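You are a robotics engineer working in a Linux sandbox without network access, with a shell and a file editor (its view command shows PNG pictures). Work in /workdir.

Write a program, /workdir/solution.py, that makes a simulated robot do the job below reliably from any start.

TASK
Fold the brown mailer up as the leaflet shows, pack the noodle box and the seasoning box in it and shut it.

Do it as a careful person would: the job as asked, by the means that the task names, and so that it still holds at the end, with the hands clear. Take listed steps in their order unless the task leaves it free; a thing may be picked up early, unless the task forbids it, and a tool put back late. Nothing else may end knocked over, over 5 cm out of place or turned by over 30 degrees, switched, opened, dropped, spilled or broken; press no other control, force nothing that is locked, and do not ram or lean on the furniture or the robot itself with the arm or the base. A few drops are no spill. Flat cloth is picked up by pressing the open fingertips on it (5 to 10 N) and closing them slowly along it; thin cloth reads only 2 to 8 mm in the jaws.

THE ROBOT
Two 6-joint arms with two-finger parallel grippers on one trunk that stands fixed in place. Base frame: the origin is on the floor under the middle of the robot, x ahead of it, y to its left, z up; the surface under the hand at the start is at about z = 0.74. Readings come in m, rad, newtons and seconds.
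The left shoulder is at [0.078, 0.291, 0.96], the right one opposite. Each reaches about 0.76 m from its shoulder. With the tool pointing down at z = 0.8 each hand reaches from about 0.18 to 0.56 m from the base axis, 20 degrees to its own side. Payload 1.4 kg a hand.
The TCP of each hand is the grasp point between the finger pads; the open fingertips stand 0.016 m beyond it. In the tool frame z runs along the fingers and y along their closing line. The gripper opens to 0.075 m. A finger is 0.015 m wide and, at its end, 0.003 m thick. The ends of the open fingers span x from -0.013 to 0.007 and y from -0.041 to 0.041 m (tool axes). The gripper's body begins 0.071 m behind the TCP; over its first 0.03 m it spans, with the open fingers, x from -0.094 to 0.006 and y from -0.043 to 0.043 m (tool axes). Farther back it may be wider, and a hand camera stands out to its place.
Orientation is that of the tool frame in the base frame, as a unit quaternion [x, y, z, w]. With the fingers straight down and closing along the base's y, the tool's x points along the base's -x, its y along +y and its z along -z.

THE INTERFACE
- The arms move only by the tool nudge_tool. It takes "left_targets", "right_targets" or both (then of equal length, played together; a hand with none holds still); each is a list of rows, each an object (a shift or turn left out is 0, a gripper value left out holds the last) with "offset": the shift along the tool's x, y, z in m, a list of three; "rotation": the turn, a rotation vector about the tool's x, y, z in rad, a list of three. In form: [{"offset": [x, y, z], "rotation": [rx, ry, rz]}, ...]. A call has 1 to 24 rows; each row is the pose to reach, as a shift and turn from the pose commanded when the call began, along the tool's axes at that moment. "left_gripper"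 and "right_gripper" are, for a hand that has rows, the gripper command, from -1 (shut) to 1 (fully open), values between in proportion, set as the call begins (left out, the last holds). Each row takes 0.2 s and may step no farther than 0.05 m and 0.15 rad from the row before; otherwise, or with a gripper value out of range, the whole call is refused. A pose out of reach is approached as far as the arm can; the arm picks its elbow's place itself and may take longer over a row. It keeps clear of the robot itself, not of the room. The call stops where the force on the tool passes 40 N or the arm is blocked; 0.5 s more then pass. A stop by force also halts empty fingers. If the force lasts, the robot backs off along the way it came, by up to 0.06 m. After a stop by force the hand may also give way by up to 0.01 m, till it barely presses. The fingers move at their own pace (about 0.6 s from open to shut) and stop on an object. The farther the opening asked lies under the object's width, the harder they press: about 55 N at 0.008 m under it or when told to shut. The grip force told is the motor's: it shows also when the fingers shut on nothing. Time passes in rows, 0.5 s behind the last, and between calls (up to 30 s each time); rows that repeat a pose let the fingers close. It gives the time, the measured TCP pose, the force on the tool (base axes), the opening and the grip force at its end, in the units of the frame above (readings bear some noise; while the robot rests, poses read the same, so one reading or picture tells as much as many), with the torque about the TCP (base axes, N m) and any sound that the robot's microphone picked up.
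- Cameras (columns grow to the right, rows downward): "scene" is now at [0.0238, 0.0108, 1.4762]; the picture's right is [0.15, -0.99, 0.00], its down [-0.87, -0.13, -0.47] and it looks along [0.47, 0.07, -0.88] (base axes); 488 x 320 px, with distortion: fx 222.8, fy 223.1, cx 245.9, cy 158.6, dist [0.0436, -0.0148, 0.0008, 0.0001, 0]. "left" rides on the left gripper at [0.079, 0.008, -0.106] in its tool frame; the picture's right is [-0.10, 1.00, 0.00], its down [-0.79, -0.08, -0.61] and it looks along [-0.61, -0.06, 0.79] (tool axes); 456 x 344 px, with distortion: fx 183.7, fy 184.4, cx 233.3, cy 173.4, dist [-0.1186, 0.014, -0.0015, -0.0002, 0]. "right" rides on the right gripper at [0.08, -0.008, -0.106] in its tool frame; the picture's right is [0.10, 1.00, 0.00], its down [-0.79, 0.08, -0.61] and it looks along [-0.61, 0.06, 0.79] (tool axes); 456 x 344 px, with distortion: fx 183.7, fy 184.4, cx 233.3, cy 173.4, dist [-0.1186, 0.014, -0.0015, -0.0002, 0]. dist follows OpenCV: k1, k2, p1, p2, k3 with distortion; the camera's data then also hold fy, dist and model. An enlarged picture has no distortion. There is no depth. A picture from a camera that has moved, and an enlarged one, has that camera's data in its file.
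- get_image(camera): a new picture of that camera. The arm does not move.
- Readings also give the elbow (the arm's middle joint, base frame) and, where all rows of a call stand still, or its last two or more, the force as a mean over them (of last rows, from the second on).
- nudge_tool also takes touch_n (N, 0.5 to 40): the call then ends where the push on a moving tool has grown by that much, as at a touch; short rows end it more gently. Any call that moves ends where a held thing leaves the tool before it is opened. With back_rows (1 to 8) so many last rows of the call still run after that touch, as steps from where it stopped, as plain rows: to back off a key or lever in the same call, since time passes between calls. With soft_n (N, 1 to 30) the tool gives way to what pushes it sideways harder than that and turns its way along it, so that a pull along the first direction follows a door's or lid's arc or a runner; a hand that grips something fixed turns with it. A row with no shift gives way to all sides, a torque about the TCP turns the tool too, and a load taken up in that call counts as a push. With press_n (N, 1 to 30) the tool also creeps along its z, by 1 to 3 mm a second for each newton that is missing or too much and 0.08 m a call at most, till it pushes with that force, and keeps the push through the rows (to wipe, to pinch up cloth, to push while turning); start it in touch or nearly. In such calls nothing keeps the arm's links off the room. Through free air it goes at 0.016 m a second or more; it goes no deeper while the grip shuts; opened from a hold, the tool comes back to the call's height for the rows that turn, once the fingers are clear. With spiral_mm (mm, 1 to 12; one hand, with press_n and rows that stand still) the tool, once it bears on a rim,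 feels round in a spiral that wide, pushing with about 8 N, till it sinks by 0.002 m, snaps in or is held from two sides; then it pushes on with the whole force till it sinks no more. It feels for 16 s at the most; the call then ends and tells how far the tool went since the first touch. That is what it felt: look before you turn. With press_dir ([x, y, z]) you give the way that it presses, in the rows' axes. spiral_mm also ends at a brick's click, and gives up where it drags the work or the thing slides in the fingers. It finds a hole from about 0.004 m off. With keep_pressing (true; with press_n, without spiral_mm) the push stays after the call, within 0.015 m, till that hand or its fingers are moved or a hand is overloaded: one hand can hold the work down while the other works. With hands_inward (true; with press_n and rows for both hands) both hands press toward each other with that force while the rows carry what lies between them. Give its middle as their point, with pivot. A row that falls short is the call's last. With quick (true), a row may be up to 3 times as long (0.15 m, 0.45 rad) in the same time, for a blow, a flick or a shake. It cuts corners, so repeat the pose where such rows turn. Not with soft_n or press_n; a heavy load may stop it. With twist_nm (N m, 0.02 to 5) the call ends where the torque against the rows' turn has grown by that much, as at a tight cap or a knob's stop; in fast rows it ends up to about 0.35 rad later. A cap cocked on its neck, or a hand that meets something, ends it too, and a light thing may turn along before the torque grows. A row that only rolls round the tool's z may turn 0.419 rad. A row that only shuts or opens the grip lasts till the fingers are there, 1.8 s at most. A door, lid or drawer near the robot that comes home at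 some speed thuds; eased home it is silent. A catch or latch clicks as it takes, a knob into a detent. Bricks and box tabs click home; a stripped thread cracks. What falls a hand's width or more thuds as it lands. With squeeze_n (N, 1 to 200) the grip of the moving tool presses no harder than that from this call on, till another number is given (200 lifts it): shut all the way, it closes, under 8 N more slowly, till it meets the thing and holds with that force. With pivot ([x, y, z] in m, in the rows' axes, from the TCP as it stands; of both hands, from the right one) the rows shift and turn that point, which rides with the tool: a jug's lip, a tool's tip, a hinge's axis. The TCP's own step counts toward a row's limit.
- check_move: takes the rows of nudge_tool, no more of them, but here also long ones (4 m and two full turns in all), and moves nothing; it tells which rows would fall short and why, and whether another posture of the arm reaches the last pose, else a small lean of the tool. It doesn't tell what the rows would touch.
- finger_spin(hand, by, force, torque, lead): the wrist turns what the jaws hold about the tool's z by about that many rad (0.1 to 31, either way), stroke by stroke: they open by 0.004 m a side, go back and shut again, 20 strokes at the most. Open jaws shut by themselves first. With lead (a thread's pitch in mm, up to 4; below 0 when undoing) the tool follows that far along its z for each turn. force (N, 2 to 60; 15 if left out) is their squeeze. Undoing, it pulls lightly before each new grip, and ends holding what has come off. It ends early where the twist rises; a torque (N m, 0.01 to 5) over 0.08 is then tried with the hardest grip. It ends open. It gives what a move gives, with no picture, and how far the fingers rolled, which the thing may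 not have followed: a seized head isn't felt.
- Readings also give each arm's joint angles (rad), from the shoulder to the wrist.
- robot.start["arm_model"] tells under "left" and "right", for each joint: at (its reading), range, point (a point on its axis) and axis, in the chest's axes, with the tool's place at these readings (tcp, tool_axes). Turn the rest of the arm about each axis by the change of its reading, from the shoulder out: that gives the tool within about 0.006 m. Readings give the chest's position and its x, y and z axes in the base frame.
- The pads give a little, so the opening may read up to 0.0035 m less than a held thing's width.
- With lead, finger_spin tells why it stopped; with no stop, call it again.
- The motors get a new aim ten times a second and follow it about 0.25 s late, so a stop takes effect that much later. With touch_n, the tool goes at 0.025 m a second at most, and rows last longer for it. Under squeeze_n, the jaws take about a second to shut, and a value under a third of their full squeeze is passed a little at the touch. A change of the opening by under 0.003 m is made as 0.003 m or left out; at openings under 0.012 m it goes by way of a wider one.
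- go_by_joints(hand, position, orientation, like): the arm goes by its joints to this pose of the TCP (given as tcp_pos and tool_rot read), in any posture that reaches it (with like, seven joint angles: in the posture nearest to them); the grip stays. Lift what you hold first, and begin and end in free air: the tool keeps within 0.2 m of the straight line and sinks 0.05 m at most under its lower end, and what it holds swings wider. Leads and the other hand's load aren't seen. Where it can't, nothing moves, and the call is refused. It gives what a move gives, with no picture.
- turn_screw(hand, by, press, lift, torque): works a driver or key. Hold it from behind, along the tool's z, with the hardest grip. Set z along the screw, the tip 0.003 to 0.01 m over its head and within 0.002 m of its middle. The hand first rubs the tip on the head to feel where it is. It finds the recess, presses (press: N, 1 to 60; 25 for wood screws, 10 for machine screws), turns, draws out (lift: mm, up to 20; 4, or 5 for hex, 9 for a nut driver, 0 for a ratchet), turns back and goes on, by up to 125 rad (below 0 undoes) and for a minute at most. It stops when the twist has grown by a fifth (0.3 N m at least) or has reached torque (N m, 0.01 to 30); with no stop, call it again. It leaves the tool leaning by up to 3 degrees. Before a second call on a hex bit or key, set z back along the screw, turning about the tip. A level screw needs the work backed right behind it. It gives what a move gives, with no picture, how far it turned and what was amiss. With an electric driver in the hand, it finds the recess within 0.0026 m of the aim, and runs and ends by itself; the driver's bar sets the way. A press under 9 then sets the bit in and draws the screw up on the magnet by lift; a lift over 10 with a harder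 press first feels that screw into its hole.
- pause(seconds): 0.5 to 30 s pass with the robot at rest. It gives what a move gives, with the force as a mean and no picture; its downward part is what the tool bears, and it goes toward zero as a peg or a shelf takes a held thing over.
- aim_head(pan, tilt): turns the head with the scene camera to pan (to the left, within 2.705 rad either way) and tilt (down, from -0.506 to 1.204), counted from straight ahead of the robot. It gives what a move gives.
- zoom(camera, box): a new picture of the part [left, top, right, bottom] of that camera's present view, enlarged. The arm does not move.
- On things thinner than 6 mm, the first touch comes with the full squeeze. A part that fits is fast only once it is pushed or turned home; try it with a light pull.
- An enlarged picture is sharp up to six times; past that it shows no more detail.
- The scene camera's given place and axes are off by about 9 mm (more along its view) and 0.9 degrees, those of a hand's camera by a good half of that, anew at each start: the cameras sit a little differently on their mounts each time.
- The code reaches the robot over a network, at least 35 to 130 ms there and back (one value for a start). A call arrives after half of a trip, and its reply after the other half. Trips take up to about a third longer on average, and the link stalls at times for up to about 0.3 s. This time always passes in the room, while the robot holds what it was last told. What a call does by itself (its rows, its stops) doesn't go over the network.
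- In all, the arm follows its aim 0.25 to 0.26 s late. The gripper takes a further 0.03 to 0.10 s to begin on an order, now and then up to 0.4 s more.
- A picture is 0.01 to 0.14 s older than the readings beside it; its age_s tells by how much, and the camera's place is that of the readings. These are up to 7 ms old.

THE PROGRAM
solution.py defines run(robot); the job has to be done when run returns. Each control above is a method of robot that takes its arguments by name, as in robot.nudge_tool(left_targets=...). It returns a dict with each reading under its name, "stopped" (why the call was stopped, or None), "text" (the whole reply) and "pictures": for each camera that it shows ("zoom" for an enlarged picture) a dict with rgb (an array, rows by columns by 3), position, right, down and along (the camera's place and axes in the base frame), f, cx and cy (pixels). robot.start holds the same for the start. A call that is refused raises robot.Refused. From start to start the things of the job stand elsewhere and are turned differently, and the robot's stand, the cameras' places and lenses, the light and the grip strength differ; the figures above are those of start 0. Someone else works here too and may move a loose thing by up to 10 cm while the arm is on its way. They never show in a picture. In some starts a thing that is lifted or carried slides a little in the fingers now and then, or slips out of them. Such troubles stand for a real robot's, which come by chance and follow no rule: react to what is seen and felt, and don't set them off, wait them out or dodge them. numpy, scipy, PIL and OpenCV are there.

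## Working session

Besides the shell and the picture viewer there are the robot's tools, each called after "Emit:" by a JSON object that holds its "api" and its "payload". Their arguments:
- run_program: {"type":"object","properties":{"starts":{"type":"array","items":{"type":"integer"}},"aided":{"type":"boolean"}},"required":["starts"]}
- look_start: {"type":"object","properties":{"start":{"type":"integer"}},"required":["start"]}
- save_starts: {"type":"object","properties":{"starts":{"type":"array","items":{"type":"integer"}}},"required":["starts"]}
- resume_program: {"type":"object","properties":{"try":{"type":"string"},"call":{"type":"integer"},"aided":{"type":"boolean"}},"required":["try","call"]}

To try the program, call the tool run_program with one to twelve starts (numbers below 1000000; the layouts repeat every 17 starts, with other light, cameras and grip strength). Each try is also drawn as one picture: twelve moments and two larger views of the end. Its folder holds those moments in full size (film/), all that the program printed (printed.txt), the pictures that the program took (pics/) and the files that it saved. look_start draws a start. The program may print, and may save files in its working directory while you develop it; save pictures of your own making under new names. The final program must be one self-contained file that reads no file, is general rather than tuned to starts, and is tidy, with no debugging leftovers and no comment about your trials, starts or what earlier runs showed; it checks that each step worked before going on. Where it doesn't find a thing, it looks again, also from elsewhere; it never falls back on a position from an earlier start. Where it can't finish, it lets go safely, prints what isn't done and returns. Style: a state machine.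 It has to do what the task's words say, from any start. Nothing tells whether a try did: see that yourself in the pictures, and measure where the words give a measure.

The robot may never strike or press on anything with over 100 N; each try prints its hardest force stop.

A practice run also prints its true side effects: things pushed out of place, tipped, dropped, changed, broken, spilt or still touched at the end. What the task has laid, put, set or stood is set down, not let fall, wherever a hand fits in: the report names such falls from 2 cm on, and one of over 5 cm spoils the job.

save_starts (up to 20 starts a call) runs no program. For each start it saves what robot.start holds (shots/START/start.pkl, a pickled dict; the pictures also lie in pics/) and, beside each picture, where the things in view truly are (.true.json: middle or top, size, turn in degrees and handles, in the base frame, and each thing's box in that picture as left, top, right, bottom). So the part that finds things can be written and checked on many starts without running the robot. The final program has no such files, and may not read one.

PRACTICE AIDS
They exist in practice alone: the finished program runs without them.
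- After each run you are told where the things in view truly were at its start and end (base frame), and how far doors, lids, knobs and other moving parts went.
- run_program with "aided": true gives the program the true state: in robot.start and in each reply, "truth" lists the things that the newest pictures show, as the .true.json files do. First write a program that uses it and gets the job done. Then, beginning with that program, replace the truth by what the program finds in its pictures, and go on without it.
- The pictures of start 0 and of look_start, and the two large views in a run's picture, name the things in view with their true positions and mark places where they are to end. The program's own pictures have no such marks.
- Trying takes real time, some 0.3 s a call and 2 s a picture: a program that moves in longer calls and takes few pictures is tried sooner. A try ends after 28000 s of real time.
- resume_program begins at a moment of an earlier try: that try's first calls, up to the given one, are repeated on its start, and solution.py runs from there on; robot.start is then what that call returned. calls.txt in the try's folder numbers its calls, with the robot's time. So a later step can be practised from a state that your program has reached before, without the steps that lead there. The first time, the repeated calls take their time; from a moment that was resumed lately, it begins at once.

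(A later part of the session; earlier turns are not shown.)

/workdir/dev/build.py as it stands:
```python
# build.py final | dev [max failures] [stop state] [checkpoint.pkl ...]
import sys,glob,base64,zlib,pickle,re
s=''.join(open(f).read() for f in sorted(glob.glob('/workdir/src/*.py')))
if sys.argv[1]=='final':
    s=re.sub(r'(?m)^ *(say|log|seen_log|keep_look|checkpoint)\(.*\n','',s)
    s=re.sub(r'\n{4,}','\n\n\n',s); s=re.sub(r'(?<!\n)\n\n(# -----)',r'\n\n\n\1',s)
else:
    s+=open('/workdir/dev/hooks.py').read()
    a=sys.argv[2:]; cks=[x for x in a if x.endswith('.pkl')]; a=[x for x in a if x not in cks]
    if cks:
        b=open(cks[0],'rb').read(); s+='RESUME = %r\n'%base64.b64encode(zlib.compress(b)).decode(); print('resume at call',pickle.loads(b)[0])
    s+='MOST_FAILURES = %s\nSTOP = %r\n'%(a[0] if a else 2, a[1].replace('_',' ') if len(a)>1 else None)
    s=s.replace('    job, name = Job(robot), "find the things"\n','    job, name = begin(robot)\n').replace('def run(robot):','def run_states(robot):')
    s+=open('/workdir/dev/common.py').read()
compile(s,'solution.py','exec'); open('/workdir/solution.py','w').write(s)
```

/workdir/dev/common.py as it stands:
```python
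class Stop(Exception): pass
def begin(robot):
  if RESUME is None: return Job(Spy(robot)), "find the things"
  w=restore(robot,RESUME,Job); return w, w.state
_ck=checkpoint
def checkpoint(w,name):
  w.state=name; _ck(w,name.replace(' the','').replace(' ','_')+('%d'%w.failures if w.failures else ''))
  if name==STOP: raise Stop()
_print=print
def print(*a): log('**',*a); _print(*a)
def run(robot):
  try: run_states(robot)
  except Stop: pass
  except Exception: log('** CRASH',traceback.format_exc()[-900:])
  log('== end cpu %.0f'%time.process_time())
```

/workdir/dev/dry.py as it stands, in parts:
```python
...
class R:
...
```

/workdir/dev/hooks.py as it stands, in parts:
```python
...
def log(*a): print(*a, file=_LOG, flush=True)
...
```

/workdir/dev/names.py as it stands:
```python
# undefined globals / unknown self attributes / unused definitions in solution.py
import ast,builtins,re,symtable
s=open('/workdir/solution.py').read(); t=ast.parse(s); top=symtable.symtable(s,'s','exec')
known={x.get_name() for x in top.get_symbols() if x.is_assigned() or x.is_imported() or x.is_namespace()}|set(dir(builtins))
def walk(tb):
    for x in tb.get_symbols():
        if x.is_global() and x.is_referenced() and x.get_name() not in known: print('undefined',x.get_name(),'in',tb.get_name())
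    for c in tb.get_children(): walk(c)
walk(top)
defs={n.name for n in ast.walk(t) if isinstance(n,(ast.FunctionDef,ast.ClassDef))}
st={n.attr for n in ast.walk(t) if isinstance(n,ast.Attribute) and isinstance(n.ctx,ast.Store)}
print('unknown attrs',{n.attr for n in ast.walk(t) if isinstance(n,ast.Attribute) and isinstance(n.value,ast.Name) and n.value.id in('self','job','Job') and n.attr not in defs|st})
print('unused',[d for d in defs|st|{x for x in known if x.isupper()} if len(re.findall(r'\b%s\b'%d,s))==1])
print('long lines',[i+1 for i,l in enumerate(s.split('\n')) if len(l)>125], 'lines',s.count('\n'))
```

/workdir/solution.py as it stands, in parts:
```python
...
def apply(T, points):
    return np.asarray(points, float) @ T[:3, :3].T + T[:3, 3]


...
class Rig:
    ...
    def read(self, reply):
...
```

```bash
cd /workdir && rm -rf runs/056_* && sed -i 's/^def print(\*a): log(.\*\*.,\*a); _print(\*a)/def print(*a,**k):\n  if not k: log("**",*a)\n  else: _print(*a,**k)/' dev/common.py && cat > dev/smoke.py <<'EOF'
# smoke.py START : the dev solution on a fake robot that repeats the start's pictures
import os,sys,pickle,numpy as np; os.chdir('/tmp'); open('log.txt','w').close(); G={}; exec(compile(open('/workdir/solution.py').read(),'solution.py','exec'),G)
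from scipy.spatial.transform import Rotation as Rot
class Mock:
    Refused=KeyError
    def __init__(s,i): s.start=pickle.load(open(f'/workdir/shots/{i}/start.pkl','rb')); s.st=dict(s.start,stopped=None,text='')
    def nudge_tool(s,**k):
        for h in('left','right'):
            if k.get(h+'_targets'):
                r=k[h+'_targets'][-1]; R=Rot.from_quat(s.st[h+'_tool_rot'])
                s.st[h+'_tcp_pos']=np.array(s.st[h+'_tcp_pos'])+R.apply(r['offset']); s.st[h+'_tool_rot']=(R*Rot.from_rotvec(r['rotation'])).as_quat()
        return dict(s.st)
    def __getattr__(s,n): return lambda **k: dict(s.st,pictures=dict(s.start['pictures'],zoom=s.start['pictures']['scene']))
G['run'](Mock(int(sys.argv[1]))); print(open('log.txt').read()[-1800:])
EOF
python3 dev/build.py dev 2 && timeout 500 python3 dev/smoke.py 0 | cut -c1-200
```

```text
== checkpoint find_things call 0 t 0 
== checkpoint calibrate_cameras call 10 t 0 
   look#11 0.75 n209  
** Trouble in 'calibrate the cameras': the left camera does not find the blank where it was
   look#24 0.76 n211  
   look#25 0.76 n211  
== checkpoint calibrate_cameras1 call 25 t 0 
   look#26 0.76 n211  
** Trouble in 'calibrate the cameras': the left camera does not find the blank where it was
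   look#39 0.76 n211  
   look#40 0.76 n211  
** Not done: calibrate the cameras, make room, slide the blank, calibrate the arms, lift the edges, fold the back wall, fold the front wall, fold the right ears, fold the left ears, fold the right sid
== end cpu 5
```

Emit:
{"api": "run_program", "payload": {"starts": [1,2,3,5,7,11], "aided": true}}

```text
start 1: the program ran to its end; ended at 447 s after 227 calls; force stops 0; side effects: none; picture: runs/057_start1/film.png
truly, at the start (base frame, m): brown mailer middle [0.476, -0.102, 0.741], turned -154.0 degrees; noodle box middle [0.371, 0.34, 0.751], turned 82.0 degrees; brown mailer inside top [0.478, -0.106, 0.743], turned -154.0 degrees; seasoning box middle [0.447, -0.473, 0.749], turned -58.0 degrees; brown mailer right back ear middle [0.407, -0.236, 0.741], turned to 0.0 degrees (shut 90.0, open 0.0); brown mailer right inner wall middle [0.297, -0.19, 0.741], turned to 0.0 degrees (shut 90.0, open 0.0); brown mailer right wall top middle [0.328, -0.175, 0.741], turned to -0.0 degrees (shut 90.0, open 0.0); brown mailer right outer wall middle [0.359, -0.16, 0.741], turned to -0.0 degrees (shut 90.0, open 0.0); brown mailer right lid wing middle [0.456, -0.313, 0.741], turned to 0.0 degrees (shut 90.0, open 0.0); brown mailer right front ear middle [0.328, -0.076, 0.741], turned to -0.0 degrees (shut 90.0, open 0.0); brown mailer back wall middle [0.516, -0.184, 0.741], turned to -0.0 degrees (shut 90.0, open 0.0); brown mailer lid middle [0.555, -0.263, 0.741], turned to -0.0 degrees (shut 90.0, open 0.0); brown mailer tuck flap middle [0.593, -0.34, 0.741], turned to -0.0 degrees (shut 90.0, open 0.0); brown mailer front wall middle [0.436, -0.022, 0.741], turned to 0.0 degrees (shut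 90.0, open 0.0); brown mailer left back ear middle [0.624, -0.129, 0.741], turned to 0.0 degrees (shut 90.0, open 0.0); brown mailer left lid wing middle [0.654, -0.215, 0.741], turned to 0.0 degrees (shut 90.0, open 0.0)
truly, at the end (base frame, m): brown mailer middle [0.33, -0.028, 0.742], turned -130.0 degrees; noodle box middle [0.378, 0.472, 0.751], turned 1.0 degrees; brown mailer inside top [0.333, -0.031, 0.743], turned -130.0 degrees; seasoning box middle [0.447, -0.473, 0.749], turned -58.0 degrees
truly, parts that move: brown mailer right back ear turns from 90 (shut) to 0 (open) degrees: 0 at the start, 0 to 0.3 on the way, 0.3 at the end; brown mailer right inner wall turns from 90 (shut) to 0 (open) degrees: 0 at the start, 0 to 0 on the way, -0 at the end; brown mailer right wall top turns from 90 (shut) to 0 (open) degrees: -0 at the start, -0.1 to -0 on the way, -0.1 at the end; brown mailer right outer wall turns from 90 (shut) to 0 (open) degrees: -0 at the start, -0.8 to -0 on the way, 0 at the end; brown mailer right lid wing turns from 90 (shut) to 0 (open) degrees: 0 at the start, 0 to 0.4 on the way, 0.4 at the end; brown mailer right front ear turns from 90 (shut) to 0 (open) degrees: -0 at the start, -0 to -0 on the way, -0 at the end; brown mailer back wall turns from 90 (shut) to 0 (open) degrees: -0 at the start, -0 to -0 on the way, 0 at the end; brown mailer lid turns from 90 (shut) to 0 (open) degrees: -0 at the start, -0 to -0 on the way, 0 at the end

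start 2: the program ran to its end; ended at 1243 s after 622 calls; force stops 0; side effects: none; picture: runs/057_start2/film.png
truly, at the start (base frame, m): brown mailer middle [0.455, 0.065, 0.741], turned -50.0 degrees; noodle box middle [0.437, 0.374, 0.751], turned -117.0 degrees; brown mailer inside top [0.458, 0.067, 0.743], turned -50.0 degrees; seasoning box middle [0.37, -0.159, 0.749], turned 110.0 degrees; brown mailer left inner wall middle [0.328, 0.218, 0.741], turned to 0.0 degrees (shut 90.0, open 0.0); brown mailer left wall top middle [0.35, 0.192, 0.741], turned to 0.0 degrees (shut 90.0, open 0.0); brown mailer left lid wing middle [0.523, 0.264, 0.741], turned to 0.0 degrees (shut 90.0, open 0.0); brown mailer left back ear middle [0.447, 0.215, 0.741], turned to 0.0 degrees (shut 90.0, open 0.0); brown mailer left outer wall middle [0.372, 0.165, 0.741], turned to -0.0 degrees (shut 90.0, open 0.0)
truly, at the end (base frame, m): brown mailer middle [0.375, -0.005, 0.741], turned -87.0 degrees; noodle box middle [0.385, -0.001, 0.754], turned 93.0 degrees; brown mailer inside top [0.379, -0.005, 0.743], turned -87.0 degrees; seasoning box middle [0.384, 0.002, 0.774], turned -87.0 degrees
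truly, parts that move: brown mailer left inner wall turns from 90 (shut) to 0 (open) degrees: 0 at the start, -0.1 to 109.9 on the way, 90.5 at the end; brown mailer left wall top turns from 90 (shut) to 0 (open) degrees: 0 at the start, -0.1 to 99.4 on the way, 88.8 at the end; brown mailer left lid wing turns from 90 (shut) to 0 (open) degrees: 0 at the start, 0 to 156.2 on the way, 93.3 at the end; brown mailer left back ear turns from 90 (shut) to 0 (open) degrees: 0 at the start, -42.7 to 153.2 on the way, 89.5 at the end; brown mailer left outer wall turns from 90 (shut) to 0 (open) degrees: -0 at the start, -0.2 to 90.5 on the way, 89.6 at the end; brown mailer back wall turns from 90 (shut) to 0 (open) degrees: -0 at the start, -0.1 to 150.4 on the way, 90.5 at the end; brown mailer lid turns from 90 (shut) to 0 (open) degrees: -0 at the start, -3.6 to 11.8 on the way, -0.3 at the end; brown mailer tuck flap turns from 90 (shut) to 0 (open) degrees: -0 at the start, -0 to 54.4 on the way, 21.3 at the end

start 3: the program ran to its end; ended at 1180 s after 597 calls; force stops 1, the hardest at 40 N; side effects: none; picture: runs/057_start3/film.png
truly, at the start (base frame, m): brown mailer middle [0.329, -0.082, 0.741], turned -34.0 degrees; noodle box middle [0.351, 0.305, 0.751], turned -41.0 degrees; brown mailer inside top [0.332, -0.079, 0.743], turned -34.0 degrees; seasoning box middle [0.267, -0.331, 0.749], turned -11.0 degrees; brown mailer right front ear middle [0.38, -0.224, 0.741], turned to -0.0 degrees (shut 90.0, open 0.0); brown mailer front wall middle [0.279, -0.157, 0.741], turned to 0.0 degrees (shut 90.0, open 0.0); brown mailer right outer wall middle [0.437, -0.155, 0.741], turned to -0.0 degrees (shut 90.0, open 0.0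); brown mailer right wall top middle [0.466, -0.175, 0.741], turned to 0.0 degrees (shut 90.0, open 0.0); brown mailer left back ear middle [0.279, 0.06, 0.741], turned to 0.0 degrees (shut 90.0, open 0.0); brown mailer right inner wall middle [0.494, -0.194, 0.741], turned to 0.0 degrees (shut 90.0, open 0.0); brown mailer left outer wall middle [0.222, -0.009, 0.741], turned to -0.0 degrees (shut 90.0, open 0.0); brown mailer left wall top middle [0.193, 0.01, 0.741], turned to -0.0 degrees (shut 90.0, open 0.0); brown mailer left lid wing middle [0.339, 0.129, 0.741], turned to 0.0 degrees (shut 90.0, open 0.0); brown mailer left inner wall middle [0.165, 0.03, 0.741], turned to -0.0 degrees (shut 90.0, open 0.0); brown mailer right back ear middle [0.48, -0.076, 0.741], turned to 0.0 degrees (shut 90.0, open 0.0); brown mailer back wall middle [0.38, -0.007, 0.741], turned to -0.0 degrees (shut 90.0, open 0.0)
truly, at the end (base frame, m): brown mailer middle [0.377, -0.006, 0.741], turned -89.0 degrees; noodle box middle [0.386, -0.004, 0.754], turned -89.0 degrees; brown mailer inside top [0.381, -0.005, 0.743], turned -89.0 degrees; seasoning box middle [0.384, -0.003, 0.774], turned 91.0 degrees
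truly, parts that move: brown mailer right front ear turns from 90 (shut) to 0 (open) degrees: -0 at the start, -54.5 to 162.4 on the way, 89.5 at the end; brown mailer front wall turns from 90 (shut) to 0 (open) degrees: 0 at the start, 0 to 153.7 on the way, 90.3 at the end; brown mailer right outer wall turns from 90 (shut) to 0 (open) degrees: -0 at the start, -0 to 90.5 on the way, 89.6 at the end; brown mailer right wall top turns from 90 (shut) to 0 (open) degrees: 0 at the start, 0 to 99.2 on the way, 88.5 at the end; brown mailer left back ear turns from 90 (shut) to 0 (open) degrees: 0 at the start, -34.3 to 152.6 on the way, 89.5 at the end; brown mailer right inner wall turns from 90 (shut) to 0 (open) degrees: 0 at the start, 0 to 108.7 on the way, 90.9 at the end; brown mailer left outer wall turns from 90 (shut) to 0 (open) degrees: -0 at the start, -0 to 90.5 on the way, 89.6 at the end; brown mailer left wall top turns from 90 (shut) to 0 (open) degrees: -0 at the start, -0.1 to 99.5 on the way, 88.8 at the end

start 5: the program ran to its end; ended at 1250 s after 601 calls; force stops 0; side effects: none; picture: runs/057_start5/film.png
truly, at the start (base frame, m): brown mailer middle [0.448, 0.194, 0.741], turned -31.0 degrees; noodle box middle [0.287, 0.537, 0.751], turned 59.0 degrees; brown mailer inside top [0.45, 0.197, 0.743], turned -31.0 degrees; seasoning box middle [0.421, -0.107, 0.749], turned -138.0 degrees; brown mailer left inner wall middle [0.277, 0.296, 0.741], turned to 0.0 degrees (shut 90.0, open 0.0); brown mailer left wall top middle [0.307, 0.278, 0.741], turned to 0.0 degrees (shut 90.0, open 0.0); brown mailer left outer wall middle [0.337, 0.26, 0.741], turned to -0.0 degrees (shut 90.0, open 0.0); brown mailer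 left front ear middle [0.298, 0.179, 0.741], turned to -0.0 degrees (shut 90.0, open 0.0); brown mailer front wall middle [0.402, 0.116, 0.741], turned to 0.0 degrees (shut 90.0, open 0.0); brown mailer left back ear middle [0.39, 0.332, 0.741], turned to 0.0 degrees (shut 90.0, open 0.0); brown mailer right front ear middle [0.506, 0.055, 0.741], turned to -0.0 degrees (shut 90.0, open 0.0); brown mailer left lid wing middle [0.446, 0.405, 0.741], turned to 0.0 degrees (shut 90.0, open 0.0); brown mailer back wall middle [0.495, 0.271, 0.741], turned to -0.0 degrees (shut 90.0, open 0.0); brown mailer lid middle [0.54, 0.348, 0.741], turned to -0.0 degrees (shut 90.0, open 0.0); brown mailer right outer wall middle [0.56, 0.127, 0.741], turned to -0.0 degrees (shut 90.0, open 0.0); brown mailer right wall top middle [0.59, 0.109, 0.741], turned to 0.0 degrees (shut 90.0, open 0.0)
truly, at the end (base frame, m): brown mailer middle [0.372, -0.004, 0.741], turned -85.0 degrees; noodle box middle [0.383, -0.005, 0.754], turned -84.0 degrees
truly, parts that move: brown mailer left inner wall turns from 90 (shut) to 0 (open) degrees: 0 at the start, -0.1 to 108.1 on the way, 90.5 at the end; brown mailer left wall top turns from 90 (shut) to 0 (open) degrees: 0 at the start, -0.1 to 99.4 on the way, 88.8 at the end; brown mailer left outer wall turns from 90 (shut) to 0 (open) degrees: -0 at the start, -0 to 90.5 on the way, 89.6 at the end; brown mailer left front ear turns from 90 (shut) to 0 (open) degrees: -0 at the start, -57.8 to 160.2 on the way, 89.5 at the end; brown mailer front wall turns from 90 (shut) to 0 (open) degrees: 0 at the start, 0 to 154.7 on the way, 90.7 at the end; brown mailer left back ear turns from 90 (shut) to 0 (open) degrees: 0 at the start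, -30.6 to 150.3 on the way, 89.5 at the end; brown mailer right front ear turns from 90 (shut) to 0 (open) degrees: -0 at the start, -57.8 to 159.3 on the way, 89.5 at the end; brown mailer left lid wing turns from 90 (shut) to 0 (open) degrees: 0 at the start, -0.1 to 156.8 on the way, 93.5 at the end

start 7: the program ran to its end; ended at 641 s after 302 calls; force stops 0; side effects: none; picture: runs/057_start7/film.png
truly, at the start (base frame, m): brown mailer middle [0.431, 0.215, 0.741], turned -57.0 degrees; noodle box middle [0.519, 0.543, 0.751], turned 24.0 degrees; brown mailer inside top [0.435, 0.218, 0.743], turned -57.0 degrees; seasoning box middle [0.443, -0.121, 0.749], turned -124.0 degrees; brown mailer right front ear middle [0.423, 0.065, 0.741], turned to -0.0 degrees (shut 90.0, open 0.0); brown mailer front wall middle [0.356, 0.166, 0.741], turned to 0.0 degrees (shut 90.0, open 0.0); brown mailer left inner wall middle [0.323, 0.382, 0.741], turned to 0.0 degrees (shut 90.0, open 0.0); brown mailer right outer wall middle [0.502, 0.106, 0.741], turned to -0.0 degrees (shut 90.0, open 0.0); brown mailer left front ear middle [0.291, 0.268, 0.741], turned to -0.0 degrees (shut 90.0, open 0.0); brown mailer right wall top middle [0.521, 0.077, 0.741], turned to 0.0 degrees (shut 90.0, open 0.0); brown mailer left wall top middle [0.341, 0.354, 0.741], turned to 0.0 degrees (shut 90.0, open 0.0); brown mailer right inner wall middle [0.54, 0.049, 0.741], turned to 0.0 degrees (shut 90.0, open 0.0); brown mailer left outer wall middle [0.36, 0.324, 0.741], turned to -0.0 degrees (shut 90.0, open 0.0); brown mailer left back ear middle [0.44, 0.366, 0.741], turned to 0.0 degrees (shut 90.0, open 0.0); brown mailer right back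 ear middle [0.572, 0.163, 0.741], turned to 0.0 degrees (shut 90.0, open 0.0); brown mailer back wall middle [0.507, 0.265, 0.741], turned to -0.0 degrees (shut 90.0, open 0.0)
truly, at the end (base frame, m): brown mailer middle [0.385, 0.027, 0.741], turned -5.0 degrees; noodle box middle [0.466, 0.53, 0.751], turned 0.0 degrees; brown mailer inside top [0.385, 0.031, 0.743], turned -5.0 degrees; seasoning box middle [0.468, -0.453, 0.749], turned -180.0 degrees
truly, parts that move: brown mailer right front ear turns from 90 (shut) to 0 (open) degrees: -0 at the start, -67.1 to 0.1 on the way, -37.8 at the end; brown mailer front wall turns from 90 (shut) to 0 (open) degrees: 0 at the start, 0 to 157.6 on the way, 94.3 at the end; brown mailer left inner wall turns from 90 (shut) to 0 (open) degrees: 0 at the start, 0 to 0 on the way, -0 at the end; brown mailer right outer wall turns from 90 (shut) to 0 (open) degrees: -0 at the start, -0.1 to 1 on the way, 0 at the end; brown mailer left front ear turns from 90 (shut) to 0 (open) degrees: -0 at the start, -67.1 to 0.1 on the way, -37.8 at the end; brown mailer right wall top turns from 90 (shut) to 0 (open) degrees: 0 at the start, 0 to 0.4 on the way, 0.3 at the end; brown mailer left wall top turns from 90 (shut) to 0 (open) degrees: 0 at the start, 0 to 0 on the way, -0 at the end; brown mailer right inner wall turns from 90 (shut) to 0 (open) degrees: 0 at the start, 0 to 0.1 on the way, 0.1 at the end

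start 11: the program ran to its end; ended at 1269 s after 631 calls; force stops 1, the hardest at 40 N; side effects: none; picture: runs/057_start11/film.png
truly, at the start (base frame, m): brown mailer middle [0.34, -0.002, 0.741], turned -139.0 degrees; noodle box middle [0.36, 0.34, 0.751], turned 31.0 degrees; brown mailer inside top [0.342, -0.005, 0.743], turned -139.0 degrees; seasoning box middle [0.369, -0.495, 0.749], turned -111.0 degrees; brown mailer right back ear middle [0.307, -0.149, 0.741], turned to 0.0 degrees (shut 90.0, open 0.0); brown mailer front wall middle [0.281, 0.066, 0.741], turned to 0.0 degrees (shut 90.0, open 0.0); brown mailer right outer wall middle [0.242, -0.087, 0.741], turned to -0.0 degrees (shut 90.0, open 0.0); brown mailer right wall top middle [0.215, -0.11, 0.741], turned to -0.0 degrees (shut 90.0, open 0.0); brown mailer right lid wing middle [0.374, -0.211, 0.741], turned to 0.0 degrees (shut 90.0, open 0.0); brown mailer right inner wall middle [0.189, -0.132, 0.741], turned to 0.0 degrees (shut 90.0, open 0.0); brown mailer right front ear middle [0.19, -0.014, 0.741], turned to -0.0 degrees (shut 90.0, open 0.0); brown mailer left front ear middle [0.373, 0.144, 0.741], turned to -0.0 degrees (shut 90.0, open 0.0); brown mailer back wall middle [0.399, -0.071, 0.741], turned to -0.0 degrees (shut 90.0, open 0.0); brown mailer lid middle [0.457, -0.138, 0.741], turned to -0.0 degrees (shut 90.0, open 0.0); brown mailer left outer wall middle [0.438, 0.083, 0.741], turned to -0.0 degrees (shut 90.0, open 0.0); brown mailer left wall top middle [0.465, 0.106, 0.741], turned to 0.0 degrees (shut 90.0, open 0.0)
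truly, at the end (base frame, m): brown mailer middle [0.362, 0.001, 0.741], turned -86.0 degrees; noodle box middle [0.371, 0.003, 0.754], turned -86.0 degrees; brown mailer inside top [0.366, 0.001, 0.743], turned -86.0 degrees; seasoning box middle [0.369, -0.005, 0.774], turned 94.0 degrees
truly, parts that move: brown mailer right back ear turns from 90 (shut) to 0 (open) degrees: 0 at the start, -35.4 to 148.7 on the way, 89.5 at the end; brown mailer front wall turns from 90 (shut) to 0 (open) degrees: 0 at the start, 0 to 158.6 on the way, 90.4 at the end; brown mailer right outer wall turns from 90 (shut) to 0 (open) degrees: -0 at the start, -0 to 90.7 on the way, 89.6 at the end; brown mailer right wall top turns from 90 (shut) to 0 (open) degrees: -0 at the start, -0.1 to 98.7 on the way, 88.8 at the end; brown mailer right lid wing turns from 90 (shut) to 0 (open) degrees: 0 at the start, -1.4 to 157.8 on the way, 94 at the end; brown mailer right inner wall turns from 90 (shut) to 0 (open) degrees: 0 at the start, -0.1 to 108.8 on the way, 90.6 at the end; brown mailer right front ear turns from 90 (shut) to 0 (open) degrees: -0 at the start, -70.5 to 163.7 on the way, 89.6 at the end; brown mailer left front ear turns from 90 (shut) to 0 (open) degrees: -0 at the start, -70.5 to 159.2 on the way, 89.5 at the end
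```

```bash
cd /workdir; for d in runs/057_*; do echo "### $d"; grep -E '^(\*\*|   !!|== end|== checkpoint (shut|.*[0-9] call))' $d/log.txt | cut -c1-190; done
```

```text
### runs/057_start1
** Trouble in 'slide the blank': the blank does not come to the work place
== checkpoint slide_blank1 call 140 t 264 M[281, -45, 742] y-136.0 t0 
** Trouble in 'slide the blank': the blank does not come to the work place
** Not done: slide the blank, calibrate the arms, lift the edges, fold the back wall, fold the front wall, fold the right ears, fold the left ears, fold the right side, fold the left side, p
== end cpu 20
### runs/057_start11
   !! #202 stopped in row 2 (right hand): the force on the tool passed its limit at 40 N (the readings are from after the stop); the commanded pose is now the measured one
** Trouble in 'fold the front wall': a move was cut short: stopped in row 2 (right hand): the force on the tool passed its limit at 40 N (the readings are from after the stop); the commanded
== checkpoint fold_front_wall1 call 211 t 430 M[398, -6, 741] y-180.0 t0 
   !! #378 stopped in row 3 (right hand): the held thing left the tool; the commanded pose is now the measured one
   !! #380 stopped in row 3 (right hand): the held thing left the tool; the commanded pose is now the measured one
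   !! #382 stopped in row 3 (right hand): the held thing left the tool; the commanded pose is now the measured one
   !! #384 stopped in row 3 (right hand): the held thing left the tool; the commanded pose is now the measured one
   !! #403 heard: click, click
   !! #440 stopped in row 3 (left hand): the held thing left the tool; the commanded pose is now the measured one
   !! #442 stopped in row 3 (left hand): the held thing left the tool; the commanded pose is now the measured one
   !! #444 stopped in row 2 (left hand): the held thing left the tool; the commanded pose is now the measured one
   !! #464 heard: click, click
   !! #579 right hand out of reach, approached as far as the arm can: row 14 (row 14: the arm would meet the robot's body; short by 0.01 m and 0.122 rad)
** Trouble in 'fold the left wing': a move was cut short: out of reach
== checkpoint fold_left_wing1 call 585 t 1185 M[376, 2, 741] y-89.0 t0 N[385, 4, 754] y-89 t0 S[382, -4, 774] y91 t0 
== checkpoint shut_lid call 597 t 1206 M[373, 2, 741] y-90.0 t0 N[381, 4, 754] y-90 t0 S[379, -4, 774] y90 t0 
   !! #607 right hand out of reach, approached as far as the arm can: row 3 (row 3: the arm would meet the other arm; short by 0.007 m and 0.017 rad)
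** Trouble in 'shut the lid': a move was cut short: out of reach
== checkpoint shut_lid1 call 614 t 1237 M[369, 2, 741] y-88.0 t0 N[378, 4, 754] y-88 t0 S[375, -4, 774] y92 t0 
   !! #624 right hand out of reach, approached as far as the arm can: row 3 (row 3: the arm would meet the other arm; short by 0.005 m and 0.017 rad)
** Trouble in 'shut the lid': a move was cut short: out of reach
** Not done: shut the lid
== end cpu 79
### runs/057_start2
** Trouble in 'make room': the noodle box is no longer where it was
== checkpoint make_room1 call 44 t 62 M[455, 65, 741] y-50.0 t0 S[370, -159, 749] y110 t0 
** Trouble in 'fold the back wall': the mailer is no longer where it was
== checkpoint fold_back_wall1 call 202 t 367 M[395, 38, 742] y-8.0 t0 T=24
   !! #387 stopped in row 4 (right hand): the held thing left the tool; the commanded pose is now the measured one
   !! #389 stopped in row 5 (right hand): the held thing left the tool; the commanded pose is now the measured one
   !! #391 stopped in row 3 (right hand): the held thing left the tool; the commanded pose is now the measured one
   !! #407 heard: click, click
   !! #445 stopped in row 3 (left hand): the held thing left the tool; the commanded pose is now the measured one
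   !! #447 stopped in row 3 (left hand): the held thing left the tool; the commanded pose is now the measured one
   !! #449 stopped in row 3 (left hand): the held thing left the tool; the commanded pose is now the measured one
   !! #459 heard: click, click
== checkpoint shut_lid call 588 t 1179 M[386, -4, 741] y-90.0 t0 N[397, -1, 754] y89 t0 S[396, 2, 774] y-91 t0 
   !! #598 right hand out of reach, approached as far as the arm can: row 2 (row 2: the arm would meet the other arm; short by 0.011 m and 0.017 rad)
** Trouble in 'shut the lid': a move was cut short: out of reach
== checkpoint shut_lid1 call 605 t 1211 M[382, -4, 741] y-89.0 t0 N[392, -1, 754] y91 t0 S[391, 2, 774] y-89 t0 
   !! #615 right hand out of reach, approached as far as the arm can: row 2 (row 2: the arm would meet the other arm; short by 0.014 m and 0.035 rad)
** Trouble in 'shut the lid': a move was cut short: out of reach
** Not done: shut the lid
== end cpu 58
### runs/057_start3
   !! #374 stopped in row 5 (right hand): the held thing left the tool; the commanded pose is now the measured one
   !! #376 stopped in row 4 (right hand): the held thing left the tool; the commanded pose is now the measured one
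   !! #378 stopped in row 3 (right hand): the held thing left the tool; the commanded pose is now the measured one
   !! #388 heard: click, click
   !! #437 stopped in row 3 (left hand): the held thing left the tool; the commanded pose is now the measured one
   !! #439 stopped in row 3 (left hand): the held thing left the tool; the commanded pose is now the measured one
   !! #455 heard: click, click
== checkpoint shut_lid call 570 t 1133 M[382, -6, 741] y-91.0 t0 N[392, -4, 754] y-91 t0 S[389, -3, 774] y89 t0 
   !! #580 right hand out of reach, approached as far as the arm can: row 2 (row 2: the arm would meet the other arm; short by 0.013 m and 0.017 rad)
** Trouble in 'shut the lid': a move was cut short: out of reach
== checkpoint shut_lid1 call 587 t 1164 M[377, -6, 741] y-89.0 t0 N[386, -4, 754] y-89 t0 S[384, -3, 774] y91 t0 
   !! #592 stopped in row 2 (left hand): the force on the tool passed its limit at 40 N (the readings are from after the stop); the commanded pose is now the measured one
** Trouble in 'shut the lid': a move was cut short: stopped in row 2 (left hand): the force on the tool passed its limit at 40 N (the readings are from after the stop); the commanded pose is
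** Not done: shut the lid
== end cpu 56
### runs/057_start5
   !! #342 stopped in row 4 (right hand): the held thing left the tool; the commanded pose is now the measured one
   !! #344 stopped in row 2 (right hand): the held thing left the tool; the commanded pose is now the measured one
   !! #346 stopped in row 2 (right hand): the held thing left the tool; the commanded pose is now the measured one
   !! #364 heard: click, click
   !! #402 stopped in row 5 (left hand): the held thing left the tool; the commanded pose is now the measured one
   !! #404 stopped in row 2 (left hand): the held thing left the tool; the commanded pose is now the measured one
   !! #406 stopped in row 3 (left hand): the held thing left the tool; the commanded pose is now the measured one
   !! #416 heard: click, click
== checkpoint shut_lid call 541 t 1109 M[391, -6, 741] y-91.0 t0 N[400, -8, 754] y-90 t0 S[398, -8, 774] y-91 t0 
   !! #551 right hand out of reach, approached as far as the arm can: row 2 (row 2: the arm would meet the other arm; short by 0.008 m and 0.017 rad)
** Trouble in 'shut the lid': a move was cut short: out of reach
== checkpoint shut_lid1 call 558 t 1142 M[385, -6, 741] y-89.0 t0 N[395, -7, 754] y-88 t0 S[393, -8, 774] y-88 t0 
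** The mailer is folded, packed and shut.
== end cpu 54
### runs/057_start7
** Trouble in 'fold the back wall': the mailer is no longer where it was
== checkpoint fold_back_wall1 call 211 t 425 M[387, 19, 742] y-7.0 t0 
** Trouble in 'fold the right ears': the mailer is no longer where it was
** While letting go: the mailer is not to be seen
== checkpoint fold_right_ears1 call 285 t 616 M[385, 27, 741] y-5.0 t0 
** Trouble in 'fold the right ears': the mailer is no longer where it was
** While letting go: the mailer is not to be seen
** Not done: fold the right ears, fold the left ears, fold the right side, fold the left side, pack the noodle box, pack the seasoning box, fold the right wing, fold the left wing, shut the 
== end cpu 50
```

```bash
cd /workdir && cat > dev/l.sh <<'EOF'
# l.sh RUN_START FROM TO [angles to drop]: the log between two calls
cd /workdir; d=$(ls -d runs/${1/_/_start}); awk -v a=${2:-0} -v b=${3:-9999} '{if (match($0,/#[0-9]+/)) n=substr($0,RSTART+1,RLENGTH-1)+0; else if (match($0,/call [0-9]+/)) n=substr($0,RSTART+5,RLENGTH-5)+0; if (n>=a && n<=b) print}' $d/log.txt | grep -v 'held thing left' | sed -e 's/ t0 / /' -e 's/the commanded pose is now the measured one//' -e 's/(the readings are from after the stop);//' -e "s/ \(${4:-zz}\)=[0-9-]*\( \|$\)/ /g" -e "s/ \(${4:-zz}\)=[0-9-]*\( \|$\)/ /g" -e "s,[NS]\\[[^]]*\\] y[-0-9]* t[0-9]* *,,g" -e 's/  */ /g' -e 's/\[ /[/g' -e 's/\. / /g' -e 's/\.\]/]/g' -e 's/\(y-\?[0-9]*\)\.0/\1/' | cut -c1-200
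EOF
bash dev/l.sh 057_1 0 140; echo; bash dev/l.sh 057_7 150 302
```

```text
== checkpoint find_things call 0 t 0 M[476, -102, 741] y-154 
== checkpoint calibrate_cameras call 11 t 9 M[476, -102, 741] y-154 
 look#12 0.75 n220 off[12 -3] 1.1 
calibrated 9 table 295.0 -735.0 635.0 800.0
== checkpoint make_room call 35 t 53 M[476, -102, 741] y-154 
 look#36 0.95 n278 off[9 -0] 0.7 
box by hand [-3.2 -0.5] -1.1207971074339156
== checkpoint slide_blank call 50 t 72 M[476, -102, 741] y-154 
 look#51 0.95 n277 off[9 -0] 0.7 
 look#53 0.95 n155 off[9 -0] 0.7 
 look#58 0.96 n221 off[9 -1] 0.9 
 look#60 0.94 n157 off[9 -1] 1.0 
 look#62 0.94 n137 off[9 -1] 1.0 
 look#68 0.96 n182 off[10 -2] 0.8 
 look#70 0.95 n117 off[9 -1] 0.7 
 look#72 0.95 n93 off[9 -1] 0.7 
 look#78 0.94 n175 off[10 -2] 0.9 
 look#80 0.95 n121 off[10 -1] 0.8 
 look#82 0.94 n96 off[10 -1] 0.8 
 look#88 0.96 n180 off[9 -2] 0.0 
 look#90 0.98 n126 off[9 -1] -0.1 
 look#92 0.95 n102 off[9 -1] -0.0 
 look#98 0.94 n187 off[9 -1] 0.2 
 look#100 0.93 n121 off[9 -1] 0.1 
 look#102 0.92 n98 off[9 -1] 0.2 
 look#108 0.95 n176 off[9 -1] 0.3 
 look#110 0.96 n120 off[9 -1] 0.2 
 look#112 0.95 n95 off[9 -1] 0.2 
 look#118 0.95 n179 off[9 -2] 0.9 
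 look#120 0.94 n124 off[9 -1] 0.7 
 look#122 0.93 n94 off[9 -2] 0.8 
 look#128 0.96 n195 off[10 -2] 0.7 
 look#130 0.95 n146 off[9 -1] 0.6 
 look#132 0.94 n116 off[10 -1] 0.6 
 look#138 0.94 n187 off[9 -2] 0.2 
** Trouble in 'slide the blank': the blank does not come to the work place
 look#139 0.95 n189 off[9 -2] 0.1 
 look#140 0.95 n188 off[9 -2] 0.1 
== checkpoint slide_blank1 call 140 t 264 M[281, -45, 742] y-136 

== checkpoint lift_edges call 160 t 292 M[394, -4, 742] y-4 
 look#161 0.95 n208 off[-2 0] 0.2 
 look#164 0.95 n113 off[-2 0] 0.1 
#165 304s hold r [-4.9 192.8 2.7] P[-0 2 -26] w0 M[394, -4, 742] y-4 
#167 311s edge l [-2.1 277.2 -0.5] P[0 -14 -4] w31 M[394, -4, 742] y-4 
#168 314s peeled l [-2.1 254.5 45.2] P[1 -12 -1] w30 M[394, -4, 742] y-4 T=54
#171 321s let go r [-0.8 163.2 44.6] P[-1 -4 4] w0 M[394, -4, 742] y-4 T=24
 look#175 0.94 n206 off[-2 0] 0.3 T=25/24
 look#176 0.93 n204 off[-2 0] 0.2 
 look#177 0.93 n205 off[-2 0] 0.2 
 look#179 0.96 n176 off[-2 1] 0.2 
#180 339s hold l [26.9 2.1 3.7] P[-0 -3 -24] w0 M[394, -4, 741] y-4 
#182 347s edge r [29.6 -106.5 -0.2] P[1 15 -2] w31 M[394, -4, 741] y-4 
#183 350s peeled r [39.4 -37.8 54.3] P[-0 -1 1] w30 M[394, -4, 741] y-4 F=6
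#186 357s let go l [32 32.9 44.7] P[-2 4 3] w0 M[394, -5, 741] y-4 F=6
 look#189 0.91 n202 off[-2 1] 0.3 F=9/6
 look#190 0.92 n202 off[-2 1] 0.3 
 look#192 0.93 n170 off[-2 1] 0.3 
#193 373s hold l [25.6 2.1 4 ] P[-0 -3 -25] w0 M[394, -5, 741] y-4 F=6
#195 381s edge r [26.6 -106.8 1.5] P[1 18 -4] w31 M[394, -5, 741] y-4 F=4
#196 384s peeled r [32.4 -51.7 51.2] P[1 5 -0] w30 M[394, -5, 741] y-4 F=82
#199 391s let go l [31.2 34.3 44.7] P[-2 2 2] w0 M[394, -5, 741] y-4 F=40
 look#202 0.94 n206 off[-2 1] 0.3 F=39/40
 look#203 0.94 n205 off[-2 1] 0.3 
== checkpoint fold_back_wall call 203 t 399 M[394, -5, 741] y-4 
 look#204 0.93 n204 off[-2 1] 0.3 
 look#206 0.88 n186 off[-1 -0] 0.8 
** Trouble in 'fold the back wall': the mailer is no longer where it was
 look#209 0.92 n201 off[-2 1] 0.5 B=-0/-0
 look#211 0.93 n203 off[-2 1] 0.4 B=-0/-0
== checkpoint fold_back_wall1 call 211 t 425 M[387, 19, 742] y-7 
 look#212 0.94 n205 off[-2 1] 0.4 
 look#214 0.86 n176 off[-2 1] 0.5 
#215 433s hold r [-2.8 -33 4.4] P[-0 3 -19] w0 M[385, 26, 742] y-5 F=17
#217 438s beside 12.6 l [-1.9 304.9 14.2] P[1 -0 -0] w0 M[385, 26, 742] y-5 F=17 T=24
#218 440s under l [-5.2 276.7 7.9] P[2 -2 -1] w0 M[385, 26, 742] y-5 F=17 T=26
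#220 447s raise l [-2.9 -36.2 191.9] P[2 -2 -1] w0 M[385, 27, 742] y-5 B=106 F=17 Lid=9 T=29
 look#223 0.80 n161 off[-1 -0] 0.7 F=35/17 B=55/55
#231 468s bend back 153 short 2.0 l [-3.2 13.6 29 ] P[0 -5 -11] w0 M[385, 27, 741] y-5 B=148 F=17 Lbe=-29 Rbe=-29 T=24
#232 469s bend back 153 short 1.5 l [-3.3 13.3 28.6] P[1 -5 -12] w0 M[385, 27, 741] y-5 B=148 F=17 Lbe=-33 Rbe=-33 T=23
#233 470s bend back 153 short -0.4 l [-3.5 12.3 27 ] P[1 -5 -12] w0 M[385, 27, 741] y-5 B=150 F=17 Lbe=-41 Lid=-3 Rbe=-41 T=22
#234 496s held l [-3.1 11.3 25 ] P[1 -3 -10] w0 M[385, 27, 741] y-5 B=153 F=17 Lbe=-52 Lid=-6 Rbe=-52 T=21
#238 503s let go r [1.3 -75.5 39.9] P[-2 -7 3] w0 M[385, 26, 742] y-5 F=29 Lbe=-28 Rbe=-28 T=21
 look#241 0.82 n200 off[-2 0] 0.7 B=91/92 Rbe=-16/-28 Lbe=-16/-28
== checkpoint fold_front_wall call 241 t 512 M[385, 26, 742] y-5 
 look#242 0.84 n205 off[-2 1] 0.6 Rbe=-16/-28 Lbe=-16/-28
 look#245 0.88 n98 off[-2 1] 0.5 Rbe=-16/-28 Lbe=-16/-28
#246 525s hold l [-28.2 28 3.1] P[0 -0 -13] w0 M[385, 26, 741] y-5 F=29 Lbe=-28 Rbe=-28
#248 530s beside 19.0 r [-25.9 -135.4 16.6] P[1 -1 2] w0 M[385, 26, 741] y-5 F=29 Lbe=-28 Rbe=-28
#249 531s under r [-28 -104.4 19.1] P[2 2 -1] w0 M[385, 26, 741] y-5 F=29 Lbe=-28 Rbe=-28
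#257 542s bend front 156 short 3.2 r [-30 -19.7 26 ] P[1 10 -14] w0 M[385, 27, 741] y-5 F=148 Lbe=-28 Lfe=-30 Rbe=-28 Rfe=-30
#258 543s bend front 156 short 1.4 r [-30.2 -17.8 24.9] P[1 9 -14] w0 M[385, 27, 741] y-5 F=150 Lbe=-28 Lfe=-39 Rbe=-28 Rfe=-39
#259 544s bend front 156 short -1.7 r [-29.7 -16.7 22 ] P[0 7 -13] w0 M[385, 27, 741] y-5 F=154 Lbe=-28 Lfe=-55 Rbe=-28 Rfe=-55
#260 569s held r [-28.8 -15.5 19.7] P[1 4 -10] w0 M[385, 27, 741] y-5 F=158 Lbe=-28 Lfe=-67 Rbe=-28 Rfe=-67
#264 576s let go l [-43.7 15.8 53.2] P[-2 0 7] w0 M[385, 27, 741] y-5 F=94 Lbe=-28 Lfe=-38 Rfe=-38 T=21
 look#268 0.77 n228 off[-2 1] 0.4 F=95/94 Rfe=-16/-38 Rbe=-16/-28 Lfe=-16/-38 Lbe=-16/-28
== checkpoint fold_right_ears call 268 t 592 M[385, 27, 741] y-5 
 look#269 0.76 n224 off[-2 1] 0.4 Rfe=-17/-38 Rbe=-16/-28 Lfe=-16/-38 Lbe=-16/-28
 look#272 0.68 n26 off[-3 2] 0.4 Rfe=-17/-38 Rbe=-16/-28 Lfe=-16/-38 Lbe=-16/-28
** Trouble in 'fold the right ears': the mailer is no longer where it was
 look#276 0.66 n21 off[-4 2] 0.7 Rfe=-17/-38 Rbe=-16/-28 Lfe=-16/-38 Lbe=-16/-28
** While letting go: the mailer is not to be seen
 look#285 0.84 n249 off[-2 1] 0.4 Rfe=-37/-38 Rbe=-10/-28 Lfe=-16/-38 Lbe=-16/-28
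== checkpoint fold_right_ears1 call 285 t 616 M[385, 27, 741] y-5 
 look#286 0.81 n240 off[-2 1] 0.4 Rbe=-10/-28 Lfe=-16/-38 Lbe=-16/-28
 look#289 0.74 n28 off[-3 2] 0.5 Lid=3/0 Rbe=-10/-28 Lfe=-16/-38 Lbe=-16/-28
** Trouble in 'fold the right ears': the mailer is no longer where it was
 look#293 0.81 n25 off[-2 1] 0.7 Rfe=-38/-38 Rbe=-10/-28 Lfe=-16/-38 Lbe=-16/-28
** While letting go: the mailer is not to be seen
 look#302 0.85 n240 off[-2 1] 0.4 Rfe=-38/-38 Rbe=22/-28 Lfe=-16/-38 Lbe=-16/-28
** Not done: fold the right ears, fold the left ears, fold the right side, fold the left side, pack the noodle box, pack the seasoning box, fold the right wing, fold the left wing, shut the lid
== end cpu 50
```

```bash
cd /workdir && D='Lw\|Rw'; bash dev/l.sh 057_3 570 600 $D; echo; bash dev/l.sh 057_5 541 610 $D; echo; bash dev/l.sh 057_11 190 211; bash dev/l.sh 057_11 555 597
```

```text
 look#570 0.69 n227 off[-10 2] 0.1 Lid=-3/-0 Lw=94/94
== checkpoint shut_lid call 570 t 1133 M[382, -6, 741] y-91 
 look#571 0.69 n230 off[-10 2] 0.1 Lid=-3/-0
 look#573 0.67 n200 off[-10 2] 0.1 Lid=-3/-0
#577 1144s block l [-39 63.2 3.5] P[-2 0 -10] w0 M[377, -6, 741] y-89 
 look#578 0.65 n189 off[-10 2] 0.2 Lid=-3/-0
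 !! #580 right hand out of reach, approached as far as the arm can: row 2 (row 2: the arm would meet the other arm; short by 0.013 m and 0.017 rad)
** Trouble in 'shut the lid': a move was cut short: out of reach
 look#583 0.84 n123 off[-10 3] 0.3 Lid=94/-0 T=84/21
 look#587 0.68 n233 off[-10 2] 0.2 Lid=-10/-0 T=48/21
== checkpoint shut_lid1 call 587 t 1164 M[377, -6, 741] y-89 
 look#588 0.71 n244 off[-10 2] 0.3 Lid=-10/-0 T=48/21
 look#590 0.70 n218 off[-10 2] 0.2 Lid=-10/-0 T=48/21
 !! #592 stopped in row 2 (left hand): the force on the tool passed its limit at 40 N 
** Trouble in 'shut the lid': a move was cut short: stopped in row 2 (left hand): the force on the tool passed its limit at 40 N 
 look#595 0.69 n227 off[-10 2] 0.2 Lid=-9/-0 T=47/21
 look#597 0.71 n248 off[-10 2] 0.2 Lid=-8/-0 T=47/21
** Not done: shut the lid
== end cpu 56

 look#541 0.68 n232 off[-10 0] -0.6 Lw=93/94
== checkpoint shut_lid call 541 t 1109 M[391, -6, 741] y-91 
 look#542 0.67 n229 off[-10 0] -0.6 
 look#544 0.69 n210 off[-10 0] -0.6 
#548 1121s block l [-40.2 63.1 1.2] P[-1 0 -10] w0 M[385, -6, 741] y-89 
 look#549 0.67 n199 off[-10 0] -0.2 
 !! #551 right hand out of reach, approached as far as the arm can: row 2 (row 2: the arm would meet the other arm; short by 0.008 m and 0.017 rad)
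** Trouble in 'shut the lid': a move was cut short: out of reach
 look#554 0.76 n94 off[-10 2] -0.2 Lid=-1/-0 T=23/23
 look#558 0.71 n254 off[-10 0] -0.2 Lid=-11/-0 T=50/23
== checkpoint shut_lid1 call 558 t 1142 M[385, -6, 741] y-89 
 look#559 0.70 n251 off[-10 0] -0.3 Lid=-11/-0 T=51/23
 look#561 0.69 n226 off[-10 0] -0.3 Lid=-11/-0 T=50/23
#565 1154s block l [-39.5 62.6 -2.6] P[0 -3 -4] w0 M[380, -7, 741] y-88 
 look#566 0.72 n218 off[-10 -0] -1.1 Lid=-11/-0 T=50/23
#571 1166s down lead [-0 3 -4] r [-39.7 58.9 179.7] P[-2 1 -8] w60 M[380, -7, 741] y-88 Lid=15 T=23
#574 1171s tuck (14, 110) w36 lead [8 6 2] r [-38.7 15.4 161.7] P[-2 1 -4] w37 M[380, -7, 741] y-88 Lid=33 T=23
#577 1175s tuck (30, 113) w36 lead [8 6 2] r [-43.2 2.2 143.5] P[-0 -0 -2] w37 M[380, -6, 741] y-89 Lid=46 T=23
#580 1179s tuck (50, 115) w37 lead [-5 1 -1] r [-41.7 -24.6 116 ] P[-1 1 -5] w37 M[375, -6, 741] y-87 Lid=66 T=23
#582 1182s tuck (68, 114) w39 lead [-4 2 -2] r [-38.7 -35 84.9] P[-1 2 -3] w40 M[372, -6, 741] y-86 Lid=86 T=23
#585 1186s lid 69 r [-39.2 -45.1 89 ] P[-2 1 -7] w42 M[370, -6, 741] y-85 Lid=82 T=23
#586 1187s lid 72 r [-39.6 -50.7 89.1] P[-1 -1 -3] w54 M[369, -5, 741] y-84 Lid=80 T=23
#589 1191s lid 80 r [-38.4 -54.5 74.8] P[-3 1 -6] w54 M[369, -5, 741] y-84 Lid=86 T=23
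#590 1192s lid 89 r [-38.1 -53.6 68.8] P[-8 7 -21] w54 M[369, -5, 741] y-84 Lid=87 T=42
#592 1214s pressed r [-40.6 -52.6 68.2] P[-6 5 -24] w54 M[370, -4, 741] y-85 Lid=87 T=43
#596 1220s let go l [-76.3 76.9 19.9] P[-9 -1 19] w0 M[371, -4, 741] y-85 Lid=60 T=25
 look#597 0.75 n120 off[-10 0] -0.7 F=84/91 Lid=88/60 T=92/25
 look#601 0.80 n277 off[-11 0] -0.5 Lid=91/60 T=85/25
** The mailer is folded, packed and shut.
== end cpu 54

 look#191 0.90 n142 off[-2 -0] 0.5 F=20/23
#192 394s hold r [28.9 27.1 3.1] P[-1 0 -15] w0 M[398, -1, 741] y-180 F=23 Lbe=-18 Rbe=-18
#194 399s beside 13.0 l [26.1 -137.1 11.8] P[-1 1 1] w0 M[398, -1, 741] y-180 F=23 Lbe=-18 Rbe=-18
#195 400s under l [25.1 -105.9 9.8] P[-0 1 -0] w0 M[398, -2, 741] y-180 F=23 Lbe=-18 Rbe=-18
 !! #202 stopped in row 2 (right hand): the force on the tool passed its limit at 40 N 
** Trouble in 'fold the front wall': a move was cut short: stopped in row 2 (right hand): the force on the tool passed its limit at 40 N 
 look#207 0.91 n126 off[-3 0] 0.7 F=81/81 Lfe=0/-6
 look#211 0.86 n274 off[-2 0] 0.7 F=81/81 Lfe=-4/-6
== checkpoint fold_front_wall1 call 211 t 430 M[398, -6, 741] y-180 
 look#555 0.82 n221 off[-3 1] 0.0 
#557 1130s pinch 2.7 r [28.2 -61.1 38.6] P[-0 0 0] w3 M[376, 2, 741] y-89 Rw=94
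 look#559 0.84 n199 off[-3 1] 0.6 Lw=1/1
#563 1143s round l [-84.8 51.5 102.5] P[0 1 0] w52 M[376, 2, 741] y-89 Lw=101
#566 1146s wing 113 w41 l [-79.2 48.7 103.3] P[-2 -1 -0] w41 M[376, 2, 741] y-89 Lw=110
#567 1148s wing 125 w32 l [-75.3 44.7 101.6] P[2 1 -2] w31 M[376, 2, 741] y-89 Lw=117
#570 1151s wing 138 w24 l [-67.1 47.4 100.9] P[0 -1 1] w25 M[376, 2, 741] y-89 Lw=138
#571 1152s wing 152 w18 l [-62.6 48.6 102.2] P[2 -1 0] w18 M[376, 2, 742] y-89 Lw=155 Lid=2
#572 1163s held l [-61.6 49 102.3] P[0 -2 1] w18 M[376, 2, 742] y-89 Lw=155 Lid=2
 look#574 0.78 n183 off[-3 1] 0.5 Lid=-1/2 Lw=94/93
 !! #579 right hand out of reach, approached as far as the arm can: row 14 (row 14: the arm would meet the robot's body; short by 0.01 m and 0.122 rad)
** Trouble in 'fold the left wing': a move was cut short: out of reach
 look#583 0.71 n235 off[-3 1] 0.6 Lw=93/93
 look#585 0.70 n232 off[-3 1] 0.6 Lw=93/93
== checkpoint fold_left_wing1 call 585 t 1185 M[376, 2, 741] y-89 
 look#586 0.73 n237 off[-3 1] 0.6 
 look#588 0.80 n208 off[-3 1] 0.5 
#590 1194s pinch 2.7 r [28.4 -62.4 37.3] P[-2 0 -3] w3 M[373, 2, 742] y-90 Rw=94
 look#592 0.79 n186 off[-4 1] 0.8 Lw=94/93
 look#597 0.72 n232 off[-4 1] 0.9 Lw=93/93
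== checkpoint shut_lid call 597 t 1206 M[373, 2, 741] y-90 
```

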